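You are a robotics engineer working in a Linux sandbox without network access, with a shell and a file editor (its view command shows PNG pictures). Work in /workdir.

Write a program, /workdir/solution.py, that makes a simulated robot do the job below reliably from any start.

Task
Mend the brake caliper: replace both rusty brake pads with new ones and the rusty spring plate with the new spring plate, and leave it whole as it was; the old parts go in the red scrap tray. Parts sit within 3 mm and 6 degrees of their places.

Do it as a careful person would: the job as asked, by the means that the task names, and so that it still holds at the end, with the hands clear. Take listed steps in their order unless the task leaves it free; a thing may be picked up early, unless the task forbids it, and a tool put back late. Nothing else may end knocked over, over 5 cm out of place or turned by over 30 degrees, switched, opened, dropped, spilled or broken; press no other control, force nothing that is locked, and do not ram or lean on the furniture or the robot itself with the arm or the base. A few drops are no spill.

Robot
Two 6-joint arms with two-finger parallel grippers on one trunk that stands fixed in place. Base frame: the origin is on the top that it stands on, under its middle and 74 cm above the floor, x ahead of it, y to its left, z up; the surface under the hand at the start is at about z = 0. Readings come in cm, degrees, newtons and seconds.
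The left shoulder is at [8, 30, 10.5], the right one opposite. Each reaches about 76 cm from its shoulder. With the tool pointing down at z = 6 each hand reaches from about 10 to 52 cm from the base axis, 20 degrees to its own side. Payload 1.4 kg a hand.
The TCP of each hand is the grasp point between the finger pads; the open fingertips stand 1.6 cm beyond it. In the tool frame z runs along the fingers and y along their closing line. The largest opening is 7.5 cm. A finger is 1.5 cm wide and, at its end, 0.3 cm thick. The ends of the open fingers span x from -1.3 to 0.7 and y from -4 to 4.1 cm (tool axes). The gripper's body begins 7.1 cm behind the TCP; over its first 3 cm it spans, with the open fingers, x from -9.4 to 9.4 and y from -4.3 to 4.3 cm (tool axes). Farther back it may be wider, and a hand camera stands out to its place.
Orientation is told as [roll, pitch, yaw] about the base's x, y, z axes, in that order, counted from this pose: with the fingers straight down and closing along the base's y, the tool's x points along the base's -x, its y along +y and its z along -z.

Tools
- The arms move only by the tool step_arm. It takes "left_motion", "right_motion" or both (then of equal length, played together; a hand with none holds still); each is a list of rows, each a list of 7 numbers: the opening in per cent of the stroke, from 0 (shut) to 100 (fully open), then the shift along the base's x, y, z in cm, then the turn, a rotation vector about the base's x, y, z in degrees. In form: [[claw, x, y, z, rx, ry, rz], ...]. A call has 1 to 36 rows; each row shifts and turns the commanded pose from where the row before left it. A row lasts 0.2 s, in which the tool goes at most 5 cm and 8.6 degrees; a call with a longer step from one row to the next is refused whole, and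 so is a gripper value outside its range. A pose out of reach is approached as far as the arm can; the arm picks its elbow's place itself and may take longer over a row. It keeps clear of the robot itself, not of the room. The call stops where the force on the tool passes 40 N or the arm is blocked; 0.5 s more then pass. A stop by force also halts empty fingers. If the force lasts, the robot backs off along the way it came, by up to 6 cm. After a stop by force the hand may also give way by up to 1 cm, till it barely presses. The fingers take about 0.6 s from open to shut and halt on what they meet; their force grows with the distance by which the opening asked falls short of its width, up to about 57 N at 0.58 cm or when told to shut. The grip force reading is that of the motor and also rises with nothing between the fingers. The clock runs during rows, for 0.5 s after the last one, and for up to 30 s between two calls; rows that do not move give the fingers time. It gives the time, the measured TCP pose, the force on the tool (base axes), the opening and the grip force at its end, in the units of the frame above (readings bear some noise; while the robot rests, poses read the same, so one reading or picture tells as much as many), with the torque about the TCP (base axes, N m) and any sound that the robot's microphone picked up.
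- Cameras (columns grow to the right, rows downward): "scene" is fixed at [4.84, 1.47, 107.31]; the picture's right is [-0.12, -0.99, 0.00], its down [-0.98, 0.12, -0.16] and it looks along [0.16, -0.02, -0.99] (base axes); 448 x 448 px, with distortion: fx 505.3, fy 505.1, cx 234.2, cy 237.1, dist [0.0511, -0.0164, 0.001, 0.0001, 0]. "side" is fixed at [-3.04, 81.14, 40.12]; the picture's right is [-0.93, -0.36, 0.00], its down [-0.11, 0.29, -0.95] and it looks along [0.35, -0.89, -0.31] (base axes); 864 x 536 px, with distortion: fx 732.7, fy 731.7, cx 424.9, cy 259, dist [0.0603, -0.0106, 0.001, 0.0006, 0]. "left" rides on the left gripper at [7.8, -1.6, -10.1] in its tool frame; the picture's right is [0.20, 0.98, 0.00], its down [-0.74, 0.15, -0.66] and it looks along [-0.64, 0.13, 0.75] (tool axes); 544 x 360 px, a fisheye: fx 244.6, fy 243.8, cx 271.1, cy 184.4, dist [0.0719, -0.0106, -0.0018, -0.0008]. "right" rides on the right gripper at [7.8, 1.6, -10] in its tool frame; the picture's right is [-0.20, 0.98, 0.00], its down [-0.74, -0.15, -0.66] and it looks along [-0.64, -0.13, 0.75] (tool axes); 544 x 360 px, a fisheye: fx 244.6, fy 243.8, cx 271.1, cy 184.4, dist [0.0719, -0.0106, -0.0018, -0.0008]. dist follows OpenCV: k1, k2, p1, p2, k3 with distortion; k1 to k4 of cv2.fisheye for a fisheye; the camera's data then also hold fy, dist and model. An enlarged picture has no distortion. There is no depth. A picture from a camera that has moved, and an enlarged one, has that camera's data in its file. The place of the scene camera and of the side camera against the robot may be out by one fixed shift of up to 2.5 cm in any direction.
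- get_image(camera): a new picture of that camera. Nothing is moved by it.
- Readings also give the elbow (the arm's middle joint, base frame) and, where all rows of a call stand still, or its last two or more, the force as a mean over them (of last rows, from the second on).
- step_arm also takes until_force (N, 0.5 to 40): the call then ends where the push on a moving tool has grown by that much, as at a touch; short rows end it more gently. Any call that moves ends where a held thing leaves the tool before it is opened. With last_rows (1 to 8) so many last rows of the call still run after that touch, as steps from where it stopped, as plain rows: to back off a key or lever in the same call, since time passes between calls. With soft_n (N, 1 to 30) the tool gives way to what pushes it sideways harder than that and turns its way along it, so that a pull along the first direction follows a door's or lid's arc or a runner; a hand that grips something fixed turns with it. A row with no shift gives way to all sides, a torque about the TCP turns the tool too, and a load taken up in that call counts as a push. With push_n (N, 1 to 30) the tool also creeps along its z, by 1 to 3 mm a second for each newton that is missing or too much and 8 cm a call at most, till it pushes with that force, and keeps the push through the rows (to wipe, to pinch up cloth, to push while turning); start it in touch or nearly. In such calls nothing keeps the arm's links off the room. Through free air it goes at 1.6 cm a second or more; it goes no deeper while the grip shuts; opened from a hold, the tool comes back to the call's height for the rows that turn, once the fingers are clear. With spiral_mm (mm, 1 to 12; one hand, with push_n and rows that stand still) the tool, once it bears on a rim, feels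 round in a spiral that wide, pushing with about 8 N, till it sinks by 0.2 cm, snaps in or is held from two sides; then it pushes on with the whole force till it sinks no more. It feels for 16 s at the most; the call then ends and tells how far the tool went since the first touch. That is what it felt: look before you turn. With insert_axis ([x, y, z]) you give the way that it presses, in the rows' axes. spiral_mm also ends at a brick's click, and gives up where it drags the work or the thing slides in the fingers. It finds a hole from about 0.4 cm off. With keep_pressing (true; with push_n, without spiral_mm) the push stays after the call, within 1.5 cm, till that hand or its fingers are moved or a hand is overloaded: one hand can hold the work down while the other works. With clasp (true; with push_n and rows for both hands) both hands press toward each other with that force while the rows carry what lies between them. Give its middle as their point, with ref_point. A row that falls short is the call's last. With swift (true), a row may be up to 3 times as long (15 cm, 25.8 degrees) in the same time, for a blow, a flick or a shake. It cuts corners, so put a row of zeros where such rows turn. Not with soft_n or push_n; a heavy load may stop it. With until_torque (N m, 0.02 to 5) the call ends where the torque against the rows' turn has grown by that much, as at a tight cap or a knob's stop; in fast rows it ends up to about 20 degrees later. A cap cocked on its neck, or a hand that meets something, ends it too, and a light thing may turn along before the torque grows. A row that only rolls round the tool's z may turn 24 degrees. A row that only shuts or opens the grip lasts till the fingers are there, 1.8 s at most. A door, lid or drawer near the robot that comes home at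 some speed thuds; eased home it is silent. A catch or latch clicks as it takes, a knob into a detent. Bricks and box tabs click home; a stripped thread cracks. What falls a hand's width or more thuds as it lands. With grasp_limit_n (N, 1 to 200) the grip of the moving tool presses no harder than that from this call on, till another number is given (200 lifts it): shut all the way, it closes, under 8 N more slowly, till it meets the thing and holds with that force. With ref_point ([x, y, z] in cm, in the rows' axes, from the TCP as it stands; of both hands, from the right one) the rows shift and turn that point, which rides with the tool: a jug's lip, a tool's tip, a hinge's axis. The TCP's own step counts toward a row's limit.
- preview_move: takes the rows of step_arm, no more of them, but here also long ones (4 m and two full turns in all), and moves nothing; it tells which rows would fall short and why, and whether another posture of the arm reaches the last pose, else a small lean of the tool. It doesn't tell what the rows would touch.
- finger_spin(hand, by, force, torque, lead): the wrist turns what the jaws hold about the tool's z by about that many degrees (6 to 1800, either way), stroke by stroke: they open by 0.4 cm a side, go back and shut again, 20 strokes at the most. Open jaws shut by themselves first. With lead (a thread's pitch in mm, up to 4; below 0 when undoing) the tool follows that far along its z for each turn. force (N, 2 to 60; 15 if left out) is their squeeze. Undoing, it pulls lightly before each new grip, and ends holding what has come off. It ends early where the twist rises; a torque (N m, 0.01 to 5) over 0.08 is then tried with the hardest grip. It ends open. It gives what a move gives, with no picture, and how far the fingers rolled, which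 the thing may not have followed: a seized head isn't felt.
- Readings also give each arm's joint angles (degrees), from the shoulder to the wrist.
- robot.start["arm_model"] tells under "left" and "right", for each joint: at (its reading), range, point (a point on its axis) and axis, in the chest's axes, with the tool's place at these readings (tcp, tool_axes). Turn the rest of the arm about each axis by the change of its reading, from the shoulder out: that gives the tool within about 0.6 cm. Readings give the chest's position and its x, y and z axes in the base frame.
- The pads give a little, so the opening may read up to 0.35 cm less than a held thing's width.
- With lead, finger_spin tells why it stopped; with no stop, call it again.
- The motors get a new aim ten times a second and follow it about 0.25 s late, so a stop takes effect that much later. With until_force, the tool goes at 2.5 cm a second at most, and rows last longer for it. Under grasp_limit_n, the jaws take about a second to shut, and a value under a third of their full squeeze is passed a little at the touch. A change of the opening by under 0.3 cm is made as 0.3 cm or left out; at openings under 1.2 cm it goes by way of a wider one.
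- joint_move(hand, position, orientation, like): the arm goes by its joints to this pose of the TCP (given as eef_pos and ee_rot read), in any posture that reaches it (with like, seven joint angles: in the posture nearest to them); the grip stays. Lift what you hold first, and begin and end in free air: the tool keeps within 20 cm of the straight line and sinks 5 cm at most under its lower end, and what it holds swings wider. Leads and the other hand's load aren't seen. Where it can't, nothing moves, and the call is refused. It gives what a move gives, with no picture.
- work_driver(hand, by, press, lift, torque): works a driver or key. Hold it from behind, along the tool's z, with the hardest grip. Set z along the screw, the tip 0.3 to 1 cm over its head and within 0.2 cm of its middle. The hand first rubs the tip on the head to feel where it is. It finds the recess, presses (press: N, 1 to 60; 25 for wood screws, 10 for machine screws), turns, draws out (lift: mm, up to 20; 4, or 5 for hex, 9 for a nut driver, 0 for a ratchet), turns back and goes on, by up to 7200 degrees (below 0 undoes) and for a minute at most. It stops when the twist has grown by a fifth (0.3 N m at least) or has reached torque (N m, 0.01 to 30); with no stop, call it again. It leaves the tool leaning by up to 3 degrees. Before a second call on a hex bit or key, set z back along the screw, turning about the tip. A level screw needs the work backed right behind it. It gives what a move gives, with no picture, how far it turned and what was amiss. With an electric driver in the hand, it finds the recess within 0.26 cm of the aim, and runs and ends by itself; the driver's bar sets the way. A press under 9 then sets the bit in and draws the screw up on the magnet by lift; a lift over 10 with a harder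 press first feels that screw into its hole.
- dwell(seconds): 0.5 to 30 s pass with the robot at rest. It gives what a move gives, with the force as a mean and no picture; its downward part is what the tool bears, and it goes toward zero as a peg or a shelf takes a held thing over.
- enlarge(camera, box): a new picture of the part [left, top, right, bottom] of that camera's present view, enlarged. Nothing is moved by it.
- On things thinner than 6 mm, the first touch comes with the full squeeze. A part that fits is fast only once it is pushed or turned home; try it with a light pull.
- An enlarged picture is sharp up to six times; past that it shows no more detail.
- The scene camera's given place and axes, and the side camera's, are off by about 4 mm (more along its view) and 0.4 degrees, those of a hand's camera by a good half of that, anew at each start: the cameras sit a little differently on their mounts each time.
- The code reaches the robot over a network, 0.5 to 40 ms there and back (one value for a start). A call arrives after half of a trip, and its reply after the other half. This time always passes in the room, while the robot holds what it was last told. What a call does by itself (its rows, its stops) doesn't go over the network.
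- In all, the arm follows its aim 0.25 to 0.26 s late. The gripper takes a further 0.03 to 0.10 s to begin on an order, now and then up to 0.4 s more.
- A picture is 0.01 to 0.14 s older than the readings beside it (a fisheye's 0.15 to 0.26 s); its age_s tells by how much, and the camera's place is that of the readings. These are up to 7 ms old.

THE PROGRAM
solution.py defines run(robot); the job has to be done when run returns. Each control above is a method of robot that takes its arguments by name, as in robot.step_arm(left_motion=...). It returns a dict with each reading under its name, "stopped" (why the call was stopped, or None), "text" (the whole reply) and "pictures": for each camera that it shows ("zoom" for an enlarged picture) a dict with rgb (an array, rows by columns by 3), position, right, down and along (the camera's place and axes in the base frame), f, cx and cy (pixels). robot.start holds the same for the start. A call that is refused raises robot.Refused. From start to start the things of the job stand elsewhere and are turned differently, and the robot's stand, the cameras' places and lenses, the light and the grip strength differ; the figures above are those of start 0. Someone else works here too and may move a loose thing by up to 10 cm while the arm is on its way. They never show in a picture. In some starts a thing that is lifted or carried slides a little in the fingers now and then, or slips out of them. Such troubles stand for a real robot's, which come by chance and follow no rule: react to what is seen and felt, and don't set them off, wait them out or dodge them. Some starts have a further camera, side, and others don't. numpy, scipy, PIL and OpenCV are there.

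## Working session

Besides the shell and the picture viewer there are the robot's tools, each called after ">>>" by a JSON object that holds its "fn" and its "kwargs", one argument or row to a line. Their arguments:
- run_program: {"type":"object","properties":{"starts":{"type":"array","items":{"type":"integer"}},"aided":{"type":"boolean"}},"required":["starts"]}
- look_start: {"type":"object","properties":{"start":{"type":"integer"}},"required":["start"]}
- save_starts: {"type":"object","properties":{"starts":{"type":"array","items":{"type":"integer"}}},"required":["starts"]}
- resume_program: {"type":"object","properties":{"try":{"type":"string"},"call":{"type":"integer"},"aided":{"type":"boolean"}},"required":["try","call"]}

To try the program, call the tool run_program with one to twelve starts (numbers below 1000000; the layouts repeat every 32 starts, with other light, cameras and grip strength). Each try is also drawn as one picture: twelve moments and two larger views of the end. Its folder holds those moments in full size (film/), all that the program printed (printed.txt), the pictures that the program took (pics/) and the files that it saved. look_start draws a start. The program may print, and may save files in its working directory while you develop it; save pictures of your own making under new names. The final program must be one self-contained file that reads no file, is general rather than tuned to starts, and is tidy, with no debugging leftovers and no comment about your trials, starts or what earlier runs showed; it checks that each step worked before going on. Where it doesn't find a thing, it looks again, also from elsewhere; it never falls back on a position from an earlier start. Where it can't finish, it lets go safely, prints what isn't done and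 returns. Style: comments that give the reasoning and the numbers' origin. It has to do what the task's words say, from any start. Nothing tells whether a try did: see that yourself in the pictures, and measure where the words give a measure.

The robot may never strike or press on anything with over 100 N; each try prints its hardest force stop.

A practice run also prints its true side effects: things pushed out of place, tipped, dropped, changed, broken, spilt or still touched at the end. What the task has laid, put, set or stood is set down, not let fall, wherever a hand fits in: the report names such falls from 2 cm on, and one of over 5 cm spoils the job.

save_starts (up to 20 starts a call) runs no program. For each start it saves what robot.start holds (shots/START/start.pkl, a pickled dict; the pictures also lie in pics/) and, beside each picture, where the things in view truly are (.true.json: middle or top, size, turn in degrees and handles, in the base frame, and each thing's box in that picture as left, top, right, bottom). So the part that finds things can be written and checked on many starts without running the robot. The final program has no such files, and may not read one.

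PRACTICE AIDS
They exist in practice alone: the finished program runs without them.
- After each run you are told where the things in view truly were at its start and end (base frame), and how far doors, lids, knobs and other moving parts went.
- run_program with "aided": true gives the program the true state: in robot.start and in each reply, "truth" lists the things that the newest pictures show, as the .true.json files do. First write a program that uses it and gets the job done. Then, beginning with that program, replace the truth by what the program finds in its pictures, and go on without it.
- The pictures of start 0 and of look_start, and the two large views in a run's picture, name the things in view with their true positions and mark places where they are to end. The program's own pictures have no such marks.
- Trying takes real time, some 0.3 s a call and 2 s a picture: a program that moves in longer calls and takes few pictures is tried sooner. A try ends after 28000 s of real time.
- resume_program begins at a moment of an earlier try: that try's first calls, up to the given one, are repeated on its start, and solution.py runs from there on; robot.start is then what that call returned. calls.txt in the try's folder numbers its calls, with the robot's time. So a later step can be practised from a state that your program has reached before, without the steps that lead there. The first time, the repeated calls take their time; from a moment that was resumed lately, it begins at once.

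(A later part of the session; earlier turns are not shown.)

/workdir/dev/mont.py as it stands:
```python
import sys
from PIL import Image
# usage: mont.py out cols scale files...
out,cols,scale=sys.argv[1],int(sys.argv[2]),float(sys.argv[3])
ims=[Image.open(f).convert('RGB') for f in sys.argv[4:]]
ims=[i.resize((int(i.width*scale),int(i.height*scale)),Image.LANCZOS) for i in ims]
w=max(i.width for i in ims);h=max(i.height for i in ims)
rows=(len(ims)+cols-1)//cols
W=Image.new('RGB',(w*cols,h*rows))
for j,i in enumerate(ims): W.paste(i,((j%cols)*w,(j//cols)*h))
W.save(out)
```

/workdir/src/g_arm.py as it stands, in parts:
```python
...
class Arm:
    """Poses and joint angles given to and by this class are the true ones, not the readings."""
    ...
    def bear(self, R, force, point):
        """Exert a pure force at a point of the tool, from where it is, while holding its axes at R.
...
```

>>> {"fn": "run_program", "kwargs": {
  "starts": [5,9],
  "aided": true
}}

```text
start 5: the program ran to its end; ended at 87 s after 60 calls; force stops 0; side effects: bp pin0 is still touched; picture: runs/016_start5/film.png
truly, at the start (base frame, cm): new blue brake pad middle [30.9, 22.7, 4.8], turned -92.0 degrees; new blue brake pad middle [31.0, 28.3, 4.8], turned 88.0 degrees; new spring plate middle [15.8, 7.2, 1.7], turned -12.0 degrees; pad pin middle [27.7, 6.1, 8.4], turned -90.0 degrees; pad pin middle [35.3, 6.1, 8.4], turned -90.0 degrees; rusty brake pad middle [31.5, 5.2, 7.2], turned -90.0 degrees; rusty brake pad middle [31.5, 8.8, 7.2], turned 90.0 degrees; rusty spring plate middle [31.5, 7.0, 8.9], turned -90.0 degrees; red scrap tray inside top [35.0, -24.5, 0.4], turned -90.0 degrees; red scrap tray middle [35.0, -24.5, 1.8], turned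 -90.0 degrees; pad holder middle [31.0, 25.5, 1.2], turned -92.0 degrees; caliper brush middle [62.9, -35.5, 1.9], turned -81.0 degrees; leaflet middle [59.7, 9.5, 13.3], turned -93.0 degrees; caliper cleaner aerosol middle [67.0, 62.0, 10.0], turned -82.0 degrees
truly, at the end (base frame, cm): new blue brake pad middle [30.9, 22.7, 4.8], turned -92.0 degrees; new blue brake pad middle [31.0, 28.3, 4.8], turned 88.0 degrees; new spring plate middle [15.8, 7.2, 1.7], turned -12.0 degrees; pad pin middle [29.9, 37.5, 4.4], turned 109.0 degrees; pad pin middle [35.3, 6.1, 8.4], turned -90.0 degrees; rusty brake pad middle [31.5, 5.2, 7.2], turned -90.0 degrees; rusty brake pad middle [31.5, 8.8, 7.2], turned 90.0 degrees; rusty spring plate middle [31.5, 7.0, 8.9], turned -90.0 degrees; red scrap tray inside top [35.0, -24.5, 0.4], turned -90.0 degrees; red scrap tray middle [35.0, -24.5, 1.8], turned -90.0 degrees; pad holder middle [31.0, 25.5, 1.2], turned -92.0 degrees; caliper brush middle [62.9, -35.5, 1.9], turned -81.0 degrees; pad paste tub middle [66.0, 49.0, 2.8], turned -102.0 degrees; leaflet middle [59.7, 9.5, 13.3], turned -93.0 degrees; caliper cleaner aerosol middle [67.0, 62.0, 10.0], turned -82.0 degrees
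t p [ 5.42 -3.72  9.2 ] e [0.1  0.08 0.03] [-0.27 -0.13 -0.04] F [8.14 3.84 2.04] w 1.16
pull F 2.0 x 0.06 [ 0.06 -0.12 -0.06] [-0.23  0.14 -0.08] read [-9.64 -6.44 -0.34] 12 lag 0.8 2 1.16
pull F 3.8 x 0.09 [ 0.09 -0.2  -0.06] [-0.25  0.18 -0.15] read [-4.09  1.52 -0.15] 4 lag 1.7 4 1.16
pull F 5.6 x 0.07 [ 0.07 -0.2  -0.05] [-0.28  0.22 -0.01] read [-1.77  4.    1.24] 5 lag 2.5 6 1.16
pull F 7.8 x 0.06 [ 0.06 -0.22 -0.07] [-0.2   0.19 -0.06] read [-5.79  2.24 -0.43] 6 lag 3.4 8 1.16
pull F 9.8 x 0.04 [ 0.04 -0.22 -0.07] [-0.13  0.25 -0.12] read [-11.44  -0.31  -4.19] 12 lag 4.2 11 1.16
pull F 12.0 x 0.03 [ 0.03 -0.26 -0.03] [-0.06  0.32 -0.07] read [-10.51   2.57  -2.69] 11 lag 5.1 13 1.16
pull F 14.0 x 0.00 [ 0.   -0.25 -0.03] [-0.08  0.27 -0.03] read [-11.52   0.08  -2.29] 12 lag 6.0 15 1.16
pull F 16.2 x 0.20 [ 0.2  -0.26 -0.03] [-0.08 -0.06 -0.09] read [-18.77  -3.16  -5.73] 20 lag 6.7 17 1.16
pull F 16.8 x 0.31 [ 0.31 -0.25 -0.04] [-0.09 -0.01  0.02] read [-25.11  -6.82  -6.89] 27 lag 6.8 17 1.16
pull F 17.6 x 0.37 [ 0.37 -0.26 -0.07] [-0.09 -0.04  0.04] read [-24.29  -6.33  -5.6 ] 26 lag 7.3 18 1.16
pull F 19.4 x 0.67 [ 0.67 -0.27 -0.02] [-0.1  -0.3  -0.13] read [-12.68   1.67   0.93] 13 lag 7.8 19 1.16
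pull F 19.8 x 1.52 [ 1.52 -0.26 -0.06] [-0.01 -1.85 -0.12] read [-24.8   -5.32  -7.29] 26 lag 7.2 17 1.16
pull F 18.8 x 2.61 [ 2.61 -0.24 -0.05] [ 0.04 -2.18  0.05] read [-25.2   -6.32  -6.29] 27 lag 6.6 16 1.16
pull F 17.2 x 3.47 [ 3.47 -0.21 -0.04] [-0.14 -2.18  0.09] read [-24.19  -6.43  -5.4 ] 26 lag 6.2 14 1.16
   >> heard: pop
pull F 16.2 x 9.49 [9.49 1.05 0.57] [  2.37 -14.18  -0.94] read [-8.06 -5.24 -2.55] 10 lag 0.6 1 1.16
out p [15.49 -3.62  9.38] e [0.07 0.09 0.18] [ 0.22 -0.28 -0.1 ] F [-10.87  -6.32  -3.83] w 1.16
f013_PIN 0.6296101588161244 [ 0.19  0.15 -0.04 -0.    8.75  0.32] [0.12 0.02 0.1  0.01 0.99 0.23]
lay [32.31 39.57  1.1 ] 4.348725239830468
down p [-32.67   2.32   2.43] e [ 0.12 -0.12 -0.03] [-0.27 -0.43 -0.1 ] F [ 1.32 -0.22  2.39] w 1.16
f014_PIN 0.61 100 [-0.36 -0.68 -0.01 -0.    0.03  1.87] sd [0.09 0.03 0.1  0.01 0.5  0.73]
f015_PIN 0.64 98 [ 0.04  0.02 -0.   -0.    0.03  0.02] sd [0.1  0.03 0.1  0.01 0.5  0.74]
f016_PIN 0.47 380 [0.02 0.12 0.03 0.   0.03 0.2 ] sd [0.03 0.01 0.05 0.01 0.2  0.11]
at p [-32.24   2.28   2.42] e [ 0.01 -0.1   0.14] [-0.14 -0.13  0.07] F [1.22 0.29 1.49] w 2.44
shut p [-32.3    2.41   2.35] e [-0.05  0.03  0.07] [ 0.18 -0.09  0.06] F [-0.73  3.98  4.83] w 1.13
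TROUBLE a pose is out of reach

start 9: the program ran to its end; ended at 180 s after 153 calls; force stops 0; side effects: none; picture: runs/016_start9/film.png
truly, at the start (base frame, cm): new blue brake pad middle [22.1, -17.2, 4.8], turned -35.0 degrees; new blue brake pad middle [17.5, -14.0, 4.8], turned 145.0 degrees; new spring plate middle [15.4, 0.5, 1.7], turned 142.0 degrees; pad pin middle [36.5, -25.6, 8.4], turned -45.0 degrees; pad pin middle [41.8, -20.2, 8.4], turned -45.0 degrees; rusty brake pad middle [39.8, -23.6, 7.2], turned -45.0 degrees; rusty brake pad middle [37.2, -21.0, 7.2], turned 135.0 degrees; rusty spring plate middle [38.5, -22.3, 8.9], turned -45.0 degrees; red scrap tray inside top [63.3, -42.1, 0.4], turned -45.0 degrees; pad paste tub middle [33.2, 31.8, 2.8], turned -57.0 degrees; caliper cleaner aerosol middle [24.7, 41.7, 10.0], turned -37.0 degrees; leaflet middle [50.2, -4.6, 13.3], turned -47.0 degrees; pad holder middle [19.8, -15.6, 1.2], turned -35.0 degrees; red scrap tray middle [63.3, -42.1, 1.8], turned -45.0 degrees; sleeve case middle [74.6, 46.5, 16.8], turned 140.0 degrees; sleeve case lid middle [73.6, 45.4, 22.3], turned to -0.0 degrees (shut 0.0, open 105.0)
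truly, at the end (base frame, cm): new blue brake pad middle [22.1, -17.2, 4.8], turned -35.0 degrees; new blue brake pad middle [17.5, -14.0, 4.8], turned 145.0 degrees; new spring plate middle [15.4, 0.5, 1.7], turned 142.0 degrees; pad pin middle [44.1, -28.7, 1.3], turned 16.0 degrees; pad pin middle [41.8, -20.2, 8.4], turned 44.0 degrees; rusty brake pad middle [39.8, -23.6, 7.2], turned -45.0 degrees; rusty brake pad middle [37.2, -21.0, 7.2], turned 135.0 degrees; rusty spring plate middle [38.5, -22.3, 8.9], turned -45.0 degrees; red scrap tray inside top [63.3, -42.1, 0.4], turned -45.0 degrees; pad paste tub middle [33.2, 31.8, 2.8], turned -57.0 degrees; leaflet middle [50.2, -4.6, 13.3], turned -47.0 degrees; caliper cleaner aerosol middle [24.7, 41.7, 10.0], turned -37.0 degrees; red scrap tray middle [63.3, -42.1, 1.8], turned -45.0 degrees; pad holder middle [19.8, -15.6, 1.2], turned -35.0 degrees; sleeve case middle [74.6, 46.5, 16.8], turned 140.0 degrees; sleeve case lid middle [73.6, 45.4, 22.3], turned to -0.0 degrees (shut 0.0, open 105.0)
truly, parts that move: sleeve case lid turns from 0 (shut) to 105 (open) degrees: -0 at the start, -0 to -0 on the way, -0 at the end
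2] e [ 1.17  0.2  -0.03] [ 0.39 -2.62 -0.24] F [12.49  4.25  2.69] w 1.14
stalled at 3.824220713103472
f028_CALIPER 0.49 597 [-0.27  0.06  0.02 -0.33 -0.64  0.33] sd [0.02 0.04 0.03 0.3  0.16 0.16]
push F 2.0 x -0.19 [ 0.19 -0.1  -0.14] [-0.35 -0.89 -0.25] read [-5.45 -5.49 -4.75] 9 lag 1.2 4 1.14
push F 4.9 x -0.18 [ 0.18 -0.13 -0.14] [-0.13 -0.29 -0.21] read [9.3  4.65 2.61] 11 lag 2.1 6 1.14
push F 6.9 x -0.20 [ 0.19 -0.11 -0.15] [-0.21 -0.23 -0.17] read [-0.4  -5.37 -2.4 ] 6 lag 2.9 7 1.14
push F 9.0 x -0.17 [ 0.17 -0.1  -0.13] [-0.18 -0.28 -0.13] read [ 1.57 -5.4  -3.52] 7 lag 3.6 9 1.14
push F 10.9 x -0.16 [ 0.15 -0.12 -0.11] [-0.26 -0.11 -0.08] read [11.16  2.71  1.39] 12 lag 4.3 11 1.14
push F 12.8 x -0.10 [ 0.1  -0.09 -0.08] [ 0.06 -0.14 -0.12] read [17.44  4.58  3.72] 18 lag 4.9 12 1.14
push F 14.6 x -0.06 [ 0.06 -0.08 -0.09] [-0.02 -0.07  0.03] read [14.56 -0.68  0.55] 15 lag 5.8 14 1.14
push F 16.5 x -0.04 [ 0.04 -0.06 -0.06] [ 0.   -0.19 -0.03] read [14.44 -2.44 -1.75] 15 lag 6.3 16 1.14
push F 18.4 x 2.13 [-2.13 -0.2   0.05] [-0.54  4.76  0.63] read [10.32  1.1  -2.31] 11 lag 5.2 13 1.14
   >> heard: snap
push F 14.1 x 3.79 [-3.79 -0.22  0.17] [0.25 3.93 0.33] read [15.38  4.83  2.14] 16 lag 3.6 8 1.14
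push F 11.1 x 4.04 [-4.04 -0.18  0.13] [ 0.12  0.58 -0.05] read [16.35  4.1   1.03] 17 lag 3.7 9 1.14
push F 11.6 x 4.04 [-4.04 -0.17  0.1 ] [ 0.04 -0.05 -0.19] read [ 8.85 -5.88 -3.09] 11 lag 4.1 10 1.14
push F 13.6 x 4.03 [-4.03 -0.13  0.09] [-0.13  0.    0.05] read [10.34 -5.13 -3.41] 12 lag 5.2 13 1.14
push F 15.7 x 3.99 [-3.99 -0.14  0.09] [ 0.09 -0.13 -0.1 ] read [19.71  4.68  4.1 ] 21 lag 5.8 14 1.14
push F 17.9 x 3.97 [-3.97 -0.16  0.08] [ 0.12 -0.18 -0.06] read [18.79  2.01  1.01] 19 lag 6.7 17 1.14
push F 20.0 x 3.99 [-3.99 -0.14  0.07] [ 0.15 -0.22 -0.02] read [23.59  3.84  4.16] 24 lag 7.5 19 1.14
push F 21.9 x 3.99 [-3.99 -0.11  0.07] [-0.02 -0.15  0.01] read [19.33 -6.77 -0.5 ] 20 lag 8.2 21 1.14
push F 24.0 x 3.97 [-3.97 -0.1   0.11] [ 0.1  -0.19 -0.04] read [27.39  0.16  1.82] 27 lag 8.8 22 1.14
push F 26.0 x 3.99 [-3.99 -0.06  0.09] [ 0.13 -0.33 -0.  ] read [29.92  1.46  4.29] 30 lag 9.6 25 1.14
push F 28.0 x 3.96 [-3.96 -0.06  0.08] [ 0.15 -0.26  0.05] read [29.03  0.35  2.6 ] 29 lag 10.3 26 1.14
f029_CALIPER 0.44 569 [ 0.24 -0.28  0.02 -0.37  0.78 -0.38] sd [0.05 0.05 0.04 0.43 0.32 0.24]
f030_PIN 0.38 77 [-0.02 -0.13  0.03 -0.    0.1   0.35] sd [0.12 0.04 0.1  0.01 0.99 0.6 ]
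pin in cal [-0.21  0.06 -0.01 10.69 -0.01  0.41]
```

```bash
cd /workdir; for d in runs/016*; do echo == $d; sed -n '/^grasp/,$p' $d/printed.txt | cut -c1-150 | head -90; done
```

```text
== runs/016_start5
grasp 6 0
f011_CALIPER 0.50 552 [-0.18 -0.21 -0.04 -0.66  0.33  0.35] sd [0.04 0.04 0.04 0.29 0.29 0.21]
f012_CALIPER 0.47 511 [ 0.25  0.02 -0.32 -0.11 -0.54 -0.06] sd [0.05 0.03 0.03 0.25 0.34 0.19]
at p [ 5.28 -3.73  9.2 ] e [-0.04  0.07  0.03] [-0.3   0.37  0.06] F [7.04 3.95 1.75] w 3.02
shut p [ 5.42 -3.72  9.2 ] e [0.1  0.08 0.03] [-0.27 -0.13 -0.04] F [8.14 3.84 2.04] w 1.16
pull F 2.0 x 0.06 [ 0.06 -0.12 -0.06] [-0.23  0.14 -0.08] read [-9.64 -6.44 -0.34] 12 lag 0.8 2 1.16
pull F 3.8 x 0.09 [ 0.09 -0.2  -0.06] [-0.25  0.18 -0.15] read [-4.09  1.52 -0.15] 4 lag 1.7 4 1.16
pull F 5.6 x 0.07 [ 0.07 -0.2  -0.05] [-0.28  0.22 -0.01] read [-1.77  4.    1.24] 5 lag 2.5 6 1.16
pull F 7.8 x 0.06 [ 0.06 -0.22 -0.07] [-0.2   0.19 -0.06] read [-5.79  2.24 -0.43] 6 lag 3.4 8 1.16
pull F 9.8 x 0.04 [ 0.04 -0.22 -0.07] [-0.13  0.25 -0.12] read [-11.44  -0.31  -4.19] 12 lag 4.2 11 1.16
pull F 12.0 x 0.03 [ 0.03 -0.26 -0.03] [-0.06  0.32 -0.07] read [-10.51   2.57  -2.69] 11 lag 5.1 13 1.16
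pull F 14.0 x 0.00 [ 0.   -0.25 -0.03] [-0.08  0.27 -0.03] read [-11.52   0.08  -2.29] 12 lag 6.0 15 1.16
pull F 16.2 x 0.20 [ 0.2  -0.26 -0.03] [-0.08 -0.06 -0.09] read [-18.77  -3.16  -5.73] 20 lag 6.7 17 1.16
pull F 16.8 x 0.31 [ 0.31 -0.25 -0.04] [-0.09 -0.01  0.02] read [-25.11  -6.82  -6.89] 27 lag 6.8 17 1.16
pull F 17.6 x 0.37 [ 0.37 -0.26 -0.07] [-0.09 -0.04  0.04] read [-24.29  -6.33  -5.6 ] 26 lag 7.3 18 1.16
pull F 19.4 x 0.67 [ 0.67 -0.27 -0.02] [-0.1  -0.3  -0.13] read [-12.68   1.67   0.93] 13 lag 7.8 19 1.16
pull F 19.8 x 1.52 [ 1.52 -0.26 -0.06] [-0.01 -1.85 -0.12] read [-24.8   -5.32  -7.29] 26 lag 7.2 17 1.16
pull F 18.8 x 2.61 [ 2.61 -0.24 -0.05] [ 0.04 -2.18  0.05] read [-25.2   -6.32  -6.29] 27 lag 6.6 16 1.16
pull F 17.2 x 3.47 [ 3.47 -0.21 -0.04] [-0.14 -2.18  0.09] read [-24.19  -6.43  -5.4 ] 26 lag 6.2 14 1.16
   >> heard: pop
pull F 16.2 x 9.49 [9.49 1.05 0.57] [  2.37 -14.18  -0.94] read [-8.06 -5.24 -2.55] 10 lag 0.6 1 1.16
out p [15.49 -3.62  9.38] e [0.07 0.09 0.18] [ 0.22 -0.28 -0.1 ] F [-10.87  -6.32  -3.83] w 1.16
f013_PIN 0.6296101588161244 [ 0.19  0.15 -0.04 -0.    8.75  0.32] [0.12 0.02 0.1  0.01 0.99 0.23]
lay [32.31 39.57  1.1 ] 4.348725239830468
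down p [-32.67   2.32   2.43] e [ 0.12 -0.12 -0.03] [-0.27 -0.43 -0.1 ] F [ 1.32 -0.22  2.39] w 1.16
f014_PIN 0.61 100 [-0.36 -0.68 -0.01 -0.    0.03  1.87] sd [0.09 0.03 0.1  0.01 0.5  0.73]
f015_PIN 0.64 98 [ 0.04  0.02 -0.   -0.    0.03  0.02] sd [0.1  0.03 0.1  0.01 0.5  0.74]
f016_PIN 0.47 380 [0.02 0.12 0.03 0.   0.03 0.2 ] sd [0.03 0.01 0.05 0.01 0.2  0.11]
at p [-32.24   2.28   2.42] e [ 0.01 -0.1   0.14] [-0.14 -0.13  0.07] F [1.22 0.29 1.49] w 2.44
shut p [-32.3    2.41   2.35] e [-0.05  0.03  0.07] [ 0.18 -0.09  0.06] F [-0.73  3.98  4.83] w 1.13
TROUBLE a pose is out of reach
== runs/016_start9
grasp 6 0
f011_CALIPER 0.44 578 [ 0.09 -0.12 -0.03 -1.22 -0.31 -0.  ] sd [0.04 0.06 0.04 0.54 0.31 0.27]
f012_CALIPER 0.46 439 [ 0.06 -0.1  -0.6  -0.21 -0.24  0.1 ] sd [0.06 0.05 0.03 0.49 0.42 0.28]
rejected
at p [ 5.38 -3.77  9.1 ] e [ 0.06  0.03 -0.07] [0.07 0.09 0.07] F [4.43 2.72 0.59] w 3.03
shut p [ 5.45 -3.81  9.07] e [ 0.12 -0.01 -0.11] [-0.13  0.09 -0.15] F [2.38 0.66 2.19] w 1.17
pull F 2.0 x 0.01 [ 0.01 -0.07 -0.  ] [-0.13  0.04  0.03] read [-1.29 -0.38  0.21] 1 lag 0.8 2 1.17
pull F 4.0 x 0.01 [ 0.01 -0.1  -0.03] [-0.26  0.18 -0.14] read [-7.48 -2.96 -0.37] 8 lag 1.6 4 1.17
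pull F 6.0 x 0.03 [ 0.03 -0.17 -0.03] [-0.19  0.12 -0.09] read [-2.2   4.58  2.78] 6 lag 2.4 6 1.17
pull F 7.9 x 0.02 [ 0.02 -0.19 -0.04] [-0.13  0.25 -0.04] read [-7.7   1.83  1.7 ] 8 lag 3.2 8 1.17
pull F 10.0 x 0.03 [ 0.03 -0.16 -0.06] [-0.16  0.2  -0.  ] read [-16.76  -5.87  -4.92] 18 lag 4.0 10 1.17
pull F 12.0 x 0.09 [ 0.09 -0.18 -0.04] [ 0.02  0.05 -0.14] read [-6.86  3.28  2.11] 8 lag 4.7 12 1.17
pull F 13.7 x 0.37 [ 0.37 -0.18  0.01] [ 0.01 -0.54 -0.02] read [-11.77  -2.15  -1.02] 12 lag 5.0 13 1.17
pull F 14.2 x 0.74 [ 0.74 -0.15  0.  ] [ 0.02 -0.72  0.29] read [-18.84  -6.58  -4.21] 20 lag 4.9 12 1.17
pull F 14.4 x 1.22 [ 1.22 -0.18  0.02] [ 0.11 -0.9  -0.09] read [-18.1   -6.2   -3.01] 19 lag 4.9 12 1.17
pull F 14.3 x 1.83 [ 1.83 -0.13  0.02] [ 0.02 -0.83  0.2 ] read [-19.73  -7.67  -4.22] 22 lag 4.7 12 1.17
pull F 13.9 x 2.25 [ 2.25 -0.17  0.04] [ 0.03 -0.96  0.09] read [-18.14  -5.27  -3.7 ] 19 lag 4.8 12 1.17
pull F 14.0 x 2.76 [ 2.76 -0.2   0.03] [ 0.13 -1.16 -0.1 ] read [-19.54  -4.79  -3.48] 20 lag 4.8 11 1.17
pull F 13.8 x 3.43 [ 3.43 -0.13  0.05] [ 0.04 -1.19  0.29] read [-18.48  -6.07  -6.21] 20 lag 4.6 11 1.17
   >> heard: pop
pull F 13.3 x 7.18 [7.18 0.27 0.16] [ 0.46 -8.64 -0.17] read [-7.98 -6.39 -1.91] 10 lag 1.5 4 1.17
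pull F 5.0 x 9.30 [9.3  0.7  0.22] [ 0.83 -4.96 -0.75] read [-3.79 -2.53 -0.8 ] 5 lag 0.3 1 1.17
out p [15.43 -3.9   9.1 ] e [-0.02 -0.09  0.03] [-0.02 -0.01 -0.08] F [-8.18 -5.58 -3.9 ] w 1.17
f013_PIN 0.5303682685011079 [ 0.07 -0.21  0.58 -0.02 12.92 -0.19] [0.12 0.02 0.08 0.01 0.81 0.23]
lay [ 29.65 -34.17   1.1 ] 4.679866752394403
down p [  3.16 -15.15   2.27] e [-0.23 -0.17 -0.05] [-0.31  0.51  0.02] F [ 0.01 -0.32  2.8 ] w 1.17
f014_PIN 0.77 113 [-0.09 -0.58 -0.01 -0.    0.03  0.24] sd [0.1  0.03 0.1  0.01 0.5  0.6 ]
f015_PIN 0.74 115 [ 0.14  0.02 -0.01  0.    0.04 -0.16] sd [0.11 0.03 0.1  0.01 0.5  0.59]
f016_PIN 0.56 352 [-0.01 -0.02  0.   -0.    0.04  0.17] sd [0.03 0.01 0.05 0.01 0.2  0.11]
at p [  3.56 -15.82   2.16] e [-0.03 -0.02  0.03] [-0.21  0.44  0.02] F [-0.74  0.35  2.91] w 2.46
shut p [  3.6  -15.71   2.08] e [ 0.02  0.09 -0.04] [-0.06  0.05  0.21] F [4.19 2.81 5.3 ] w 1.14
f017_PIN 0.47 359 [ 0.08 -0.07  0.01 -0.   -0.07 -0.34] sd [0.06 0.02 0.08 0.01 0.48 0.14]
in 8.6 p [13.97 -3.7   9.44] e [ 0.05 -0.05 -0.07] [ 0.08 -0.17  0.2 ] F [9.44 5.4  2.78] w 1.14
in 8.0 p [13.68 -3.52  9.45] e [ 0.36  0.14 -0.05] [ 0.52 -1.05  0.31] F [8.92 5.22 1.89] w 1.14
in 7.4 p [13.49 -3.46  9.47] e [ 0.77  0.19 -0.03] [ 0.66 -2.03  0.1 ] F [11.64  4.05  2.15] w 1.14
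in 6.8 p [13.42 -3.35  9.47] e [ 1.3   0.3  -0.03] [ 0.73 -3.23  0.38] F [12.36  3.86  3.94] w 1.14
stalled at 8.156591637632815
f018_CALIPER 0.45 267 [-0.32 -0.06  0.15 -0.87 -0.16 -0.39] sd [0.06 0.09 0.26 0.79 0.59 0.28]
f019_CALIPER 0.50 147 [ 0.25 -0.3  -0.09 -0.11  0.86  0.06] sd [0.16 0.32 0.94 2.43 2.4  0.57]
f020_PIN 0.13 116 [ 0.14  0.05 -0.   -0.   -0.04 -0.32] sd [0.12 0.05 0.1  0.01 0.99 0.68]
pin in cal [ 8.31  0.99 -0.1   1.81 -4.48  1.44]
grasp 6 10
f021_CALIPER 0.45 606 [-0.03  0.47  0.61  1.97 -0.58  0.11] sd [0.04 0.05 0.04 0.42 0.33 0.23]
f022_CALIPER 0.48 477 [-0.12 -0.24 -0.06  0.06  0.46  0.19] sd [0.05 0.05 0.03 0.4  0.36 0.24]
at p [5.21 3.62 9.21] e [-0.11 -0.06  0.04] [-0.14  0.2   0.04] F [3.16 4.64 2.18] w 3.03
shut p [5.24 3.83 9.13] e [-0.08  0.15 -0.03] [0.35 0.01 0.2 ] F [-5.08 -4.96  0.22] w 1.17
pull F 2.0 x 0.05 [ 0.05 -0.07 -0.01] [-0.12 -0.17 -0.05] read [2.21 1.88 0.09] 3 lag 0.7 2 1.17
pull F 3.8 x 0.12 [ 0.12 -0.11 -0.02] [-0.15 -0.15 -0.1 ] read [-10.39  -5.54  -0.08] 12 lag 1.2 3 1.17
pull F 5.5 x 0.12 [ 0.12 -0.14 -0.  ] [ 0.02  0.16 -0.12] read [-6.19  2.76 -0.12] 7 lag 2.0 5 1.17
pull F 7.5 x 0.08 [ 0.08 -0.12 -0.01] [-0.01  0.09 -0.06] read [-5.57  1.12 -0.11] 6 lag 2.9 7 1.17
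pull F 9.7 x 0.11 [ 0.11 -0.14 -0.01] [-0.04  0.14  0.01] read [-12.47  -2.4    1.  ] 13 lag 3.6 9 1.17
pull F 11.6 x 0.09 [ 0.09 -0.14 -0.02] [-0.06  0.16 -0.03] read [-9.24  2.3   0.08] 10 lag 4.4 11 1.17
pull F 13.8 x 0.09 [ 0.09 -0.15 -0.02] [-0.09  0.11 -0.07] read [-11.78   2.33  -0.22] 12 lag 5.2 13 1.17
pull F 15.8 x 0.91 [ 0.91 -0.11 -0.01] [ 0.21 -1.66 -0.35] read [-8.11  2.14 -0.02] 8 lag 5.2 13 1.17
pull F 14.8 x 1.68 [ 1.68 -0.09 -0.05] [ 0.13 -1.84 -0.2 ] read [-19.16  -6.14   0.61] 20 lag 4.6 11 1.17
pull F 14.0 x 2.46 [ 2.46 -0.12 -0.01] [ 0.04 -1.9  -0.24] read [-19.17  -6.99  -0.18] 20 lag 4.3 10 1.17
pull F 13.2 x 3.29 [ 3.29 -0.08 -0.  ] [-0.14 -1.97 -0.2 ] read [-17.09  -4.54  -0.09] 18 lag 4.0 10 1.17
   >> heard: pop
pull F 12.3 x 6.26 [6.26 0.2  0.25] [ 0.99 -6.65 -1.01] read [-6.44 -6.59 -3.67] 10 lag 1.6 4 1.17
pull F 6.0 x 8.59 [8.59 0.6  0.48] [ 0.88 -5.61 -1.07] read [-6.51 -6.94 -2.77] 10 lag 0.2 1 1.14
out p [15.25  3.72  9.27] e [ 0.   -0.12  0.14] [ 0.    0.11 -0.1 ] F [-9.76 -6.91 -3.57] w 1.14
f023_PIN 0.6343265414423115 [-0.37 -0.08  0.6   0.11 13.87  1.04] [0.14 0.01 0.09 0.01 0.87 0.11]
lay [ 32.32 -39.58   1.1 ] 4.615309589339735
down p [  9.27 -16.76   2.07] e [-0.24 -0.07  0.04] [-0.27  0.92 -0.19] F [-0.01 -0.26  4.5 ] w 1.14
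f024_PIN 0.69 110 [ 0.36 -0.15 -0.01  0.    0.03 -0.15] sd [0.11 0.03 0.1  0.01 0.5  0.57]
f025_PIN 0.71 109 [ 0.06 -0.03 -0.01  0.    0.03 -0.06] sd [0.11 0.03 0.1  0.01 0.5  0.59]
f026_PIN 0.43 346 [-0.11 -0.11 -0.02  0.    0.   -0.61] sd [0.03 0.01 0.05 0.01 0.2  0.13]
at p [  9.4  -17.07   1.92] e [-0.08  0.04  0.06] [0.   0.21 0.17] F [-0.56  0.59  2.4 ] w 2.46
shut p [  9.5  -17.05   1.86] e [0.02 0.05 0.  ] [ 0.04 -0.1   0.16] F [5.41 3.07 3.29] w 1.14
f027_PIN 0.57 361 [ 0.11 -0.09  0.02 -0.   -0.   -0.4 ] sd [0.06 0.02 0.08 0.01 0.48 0.14]
in 8.6 p [13.82  3.83  9.4 ] e [-0.04  0.08 -0.15] [-0.22  0.26  0.13] F [9.48 6.62 2.57] w 1.14
in 8.0 p [13.25  3.86  9.48] e [-0.01  0.11 -0.07] [-0.11  0.17  0.13] F [8.63 6.49 1.97] w 1.14
in 7.4 p [12.75  3.91  9.48] e [ 0.09  0.16 -0.07] [ 0.09  0.09 -0.15] F [8.62 6.06 1.58] w 1.14
in 6.8 p [12.16  3.9   9.5 ] e [ 0.1   0.15 -0.06] [ 0.2   0.   -0.14] F [7.57 6.57 1.67] w 1.14
in 6.2 p [11.55  3.86  9.42] e [ 0.09  0.11 -0.13] [ 0.19  0.11 -0.14] F [8.77 6.06 1.68] w 1.14
in 5.6 p [10.96  3.85  9.45] e [ 0.1   0.1  -0.11] [ 0.19  0.02 -0.04] F [7.43 6.57 2.07] w 1.14
in 5.0 p [10.39  3.86  9.49] e [ 0.13  0.11 -0.06] [ 0.2   0.03 -0.14] F [8.77 6.06 1.68] w 1.14
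in 4.4 p [10.07  3.89  9.51] e [ 0.4   0.14 -0.05] [ 0.22 -0.66  0.06] F [8.34 5.79 2.88] w 1.14
in 3.8 p [9.87 4.   9.6 ] e [0.81 0.25 0.05] [ 0.76 -1.84  0.  ] F [11.09  4.98  2.48] w 1.14
in 3.2 p [9.24 4.02 9.51] e [ 0.78  0.27 -0.04] [ 0.36 -1.84 -0.03] F [9.39 4.85 1.78] w 1.14
in 2.6 p [9.04 3.95 9.52] e [ 1.17  0.2  -0.03] [ 0.39 -2.62 -0.24] F [12.49  4.25  2.69] w 1.14
stalled at 3.824220713103472
f028_CALIPER 0.49 597 [-0.27  0.06  0.02 -0.33 -0.64  0.33] sd [0.02 0.04 0.03 0.3  0.16 0.16]
push F 2.0 x -0.19 [ 0.19 -0.1  -0.14] [-0.35 -0.89 -0.25] read [-5.45 -5.49 -4.75] 9 lag 1.2 4 1.14
push F 4.9 x -0.18 [ 0.18 -0.13 -0.14] [-0.13 -0.29 -0.21] read [9.3  4.65 2.61] 11 lag 2.1 6 1.14
push F 6.9 x -0.20 [ 0.19 -0.11 -0.15] [-0.21 -0.23 -0.17] read [-0.4  -5.37 -2.4 ] 6 lag 2.9 7 1.14
push F 9.0 x -0.17 [ 0.17 -0.1  -0.13] [-0.18 -0.28 -0.13] read [ 1.57 -5.4  -3.52] 7 lag 3.6 9 1.14
push F 10.9 x -0.16 [ 0.15 -0.12 -0.11] [-0.26 -0.11 -0.08] read [11.16  2.71  1.39] 12 lag 4.3 11 1.14
push F 12.8 x -0.10 [ 0.1  -0.09 -0.08] [ 0.06 -0.14 -0.12] read [17.44  4.58  3.72] 18 lag 4.9 12 1.14
push F 14.6 x -0.06 [ 0.06 -0.08 -0.09] [-0.02 -0.07  0.03] read [14.56 -0.68  0.55] 15 lag 5.8 14 1.14
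```

```bash
cd /workdir
cd runs/016_start9 && python3 ../../dev/mont.py ../../dev/m.png 3 1 f011*.jpg f012*.jpg f021*.jpg f013*.jpg f017*.jpg f018*.jpg; head -14 printed.txt | cut -c1-200
```

```text
f001_CALIPER 0.39 680 [ 0.32 -0.6  -0.42 -2.01 -0.27  1.86] sd [0.05 0.06 0.09 0.33 0.39 0.27]
f002_CALIPER 0.41 676 [-0.02 -0.05  0.03 -0.06  0.5  -0.74] sd [0.05 0.05 0.07 0.33 0.39 0.27]
f003_CALIPER 0.45 669 [ 0.02 -0.33 -0.31 -0.12 -0.06 -0.52] sd [0.05 0.06 0.07 0.48 0.4  0.31]
f004_CALIPER 0.39 594 [-0.13 -0.11  0.27 -0.55 -0.13  0.34] sd [0.08 0.05 0.05 0.28 0.46 0.36]
f005_CALIPER 0.48 586 [ 0.16  0.01 -0.03  0.28 -0.57 -0.2 ] sd [0.03 0.08 0.05 0.33 0.25 0.28]
f006_CALIPER 0.46 765 [-0.08 -0.02 -0.02 -0.26  0.27  0.17] sd [0.03 0.04 0.06 0.25 0.26 0.21]
f007_CALIPER 0.41 687 [-0.21  0.23 -0.    0.61  0.6  -0.49] sd [0.04 0.05 0.07 0.32 0.35 0.28]
f008_CALIPER 0.43 664 [-0.2  -0.01 -0.06 -0.29  0.34  0.21] sd [0.04 0.04 0.06 0.27 0.29 0.21]
f009_CALIPER 0.42 696 [ 0.25  0.17  0.07  0.72 -0.81  0.82] sd [0.04 0.05 0.05 0.26 0.26 0.24]
f010_CALIPER 0.41 650 [ 0.01  0.17  0.04  0.59 -0.07 -0.71] sd [0.05 0.05 0.05 0.29 0.41 0.31]
[  1.49  -0.39   1.57  -1.75  -1.03   1.81  -0.09  -0.     0.56   0.59  -0.    -0.03  -0.12  -0.48  -0.13   0.13  -0.13  -0.13  -0.3   -0.04  -0.18  -0.08  38.7  -20.99
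 -43.44] [1.34 0.37 0.85 0.4  0.08 0.38 0.1  0.15 0.23 0.27 0.69 0.69 0.23 0.21 0.32 0.49 0.07 0.1  0.08 0.13 0.16 0.18 0.76 1.06 1.43] [[  0.73   0.69   0.    38.7 ]
 [ -0.69   0.73   0.   -20.99]
 [  0.     0.     1.     0.  ]
```

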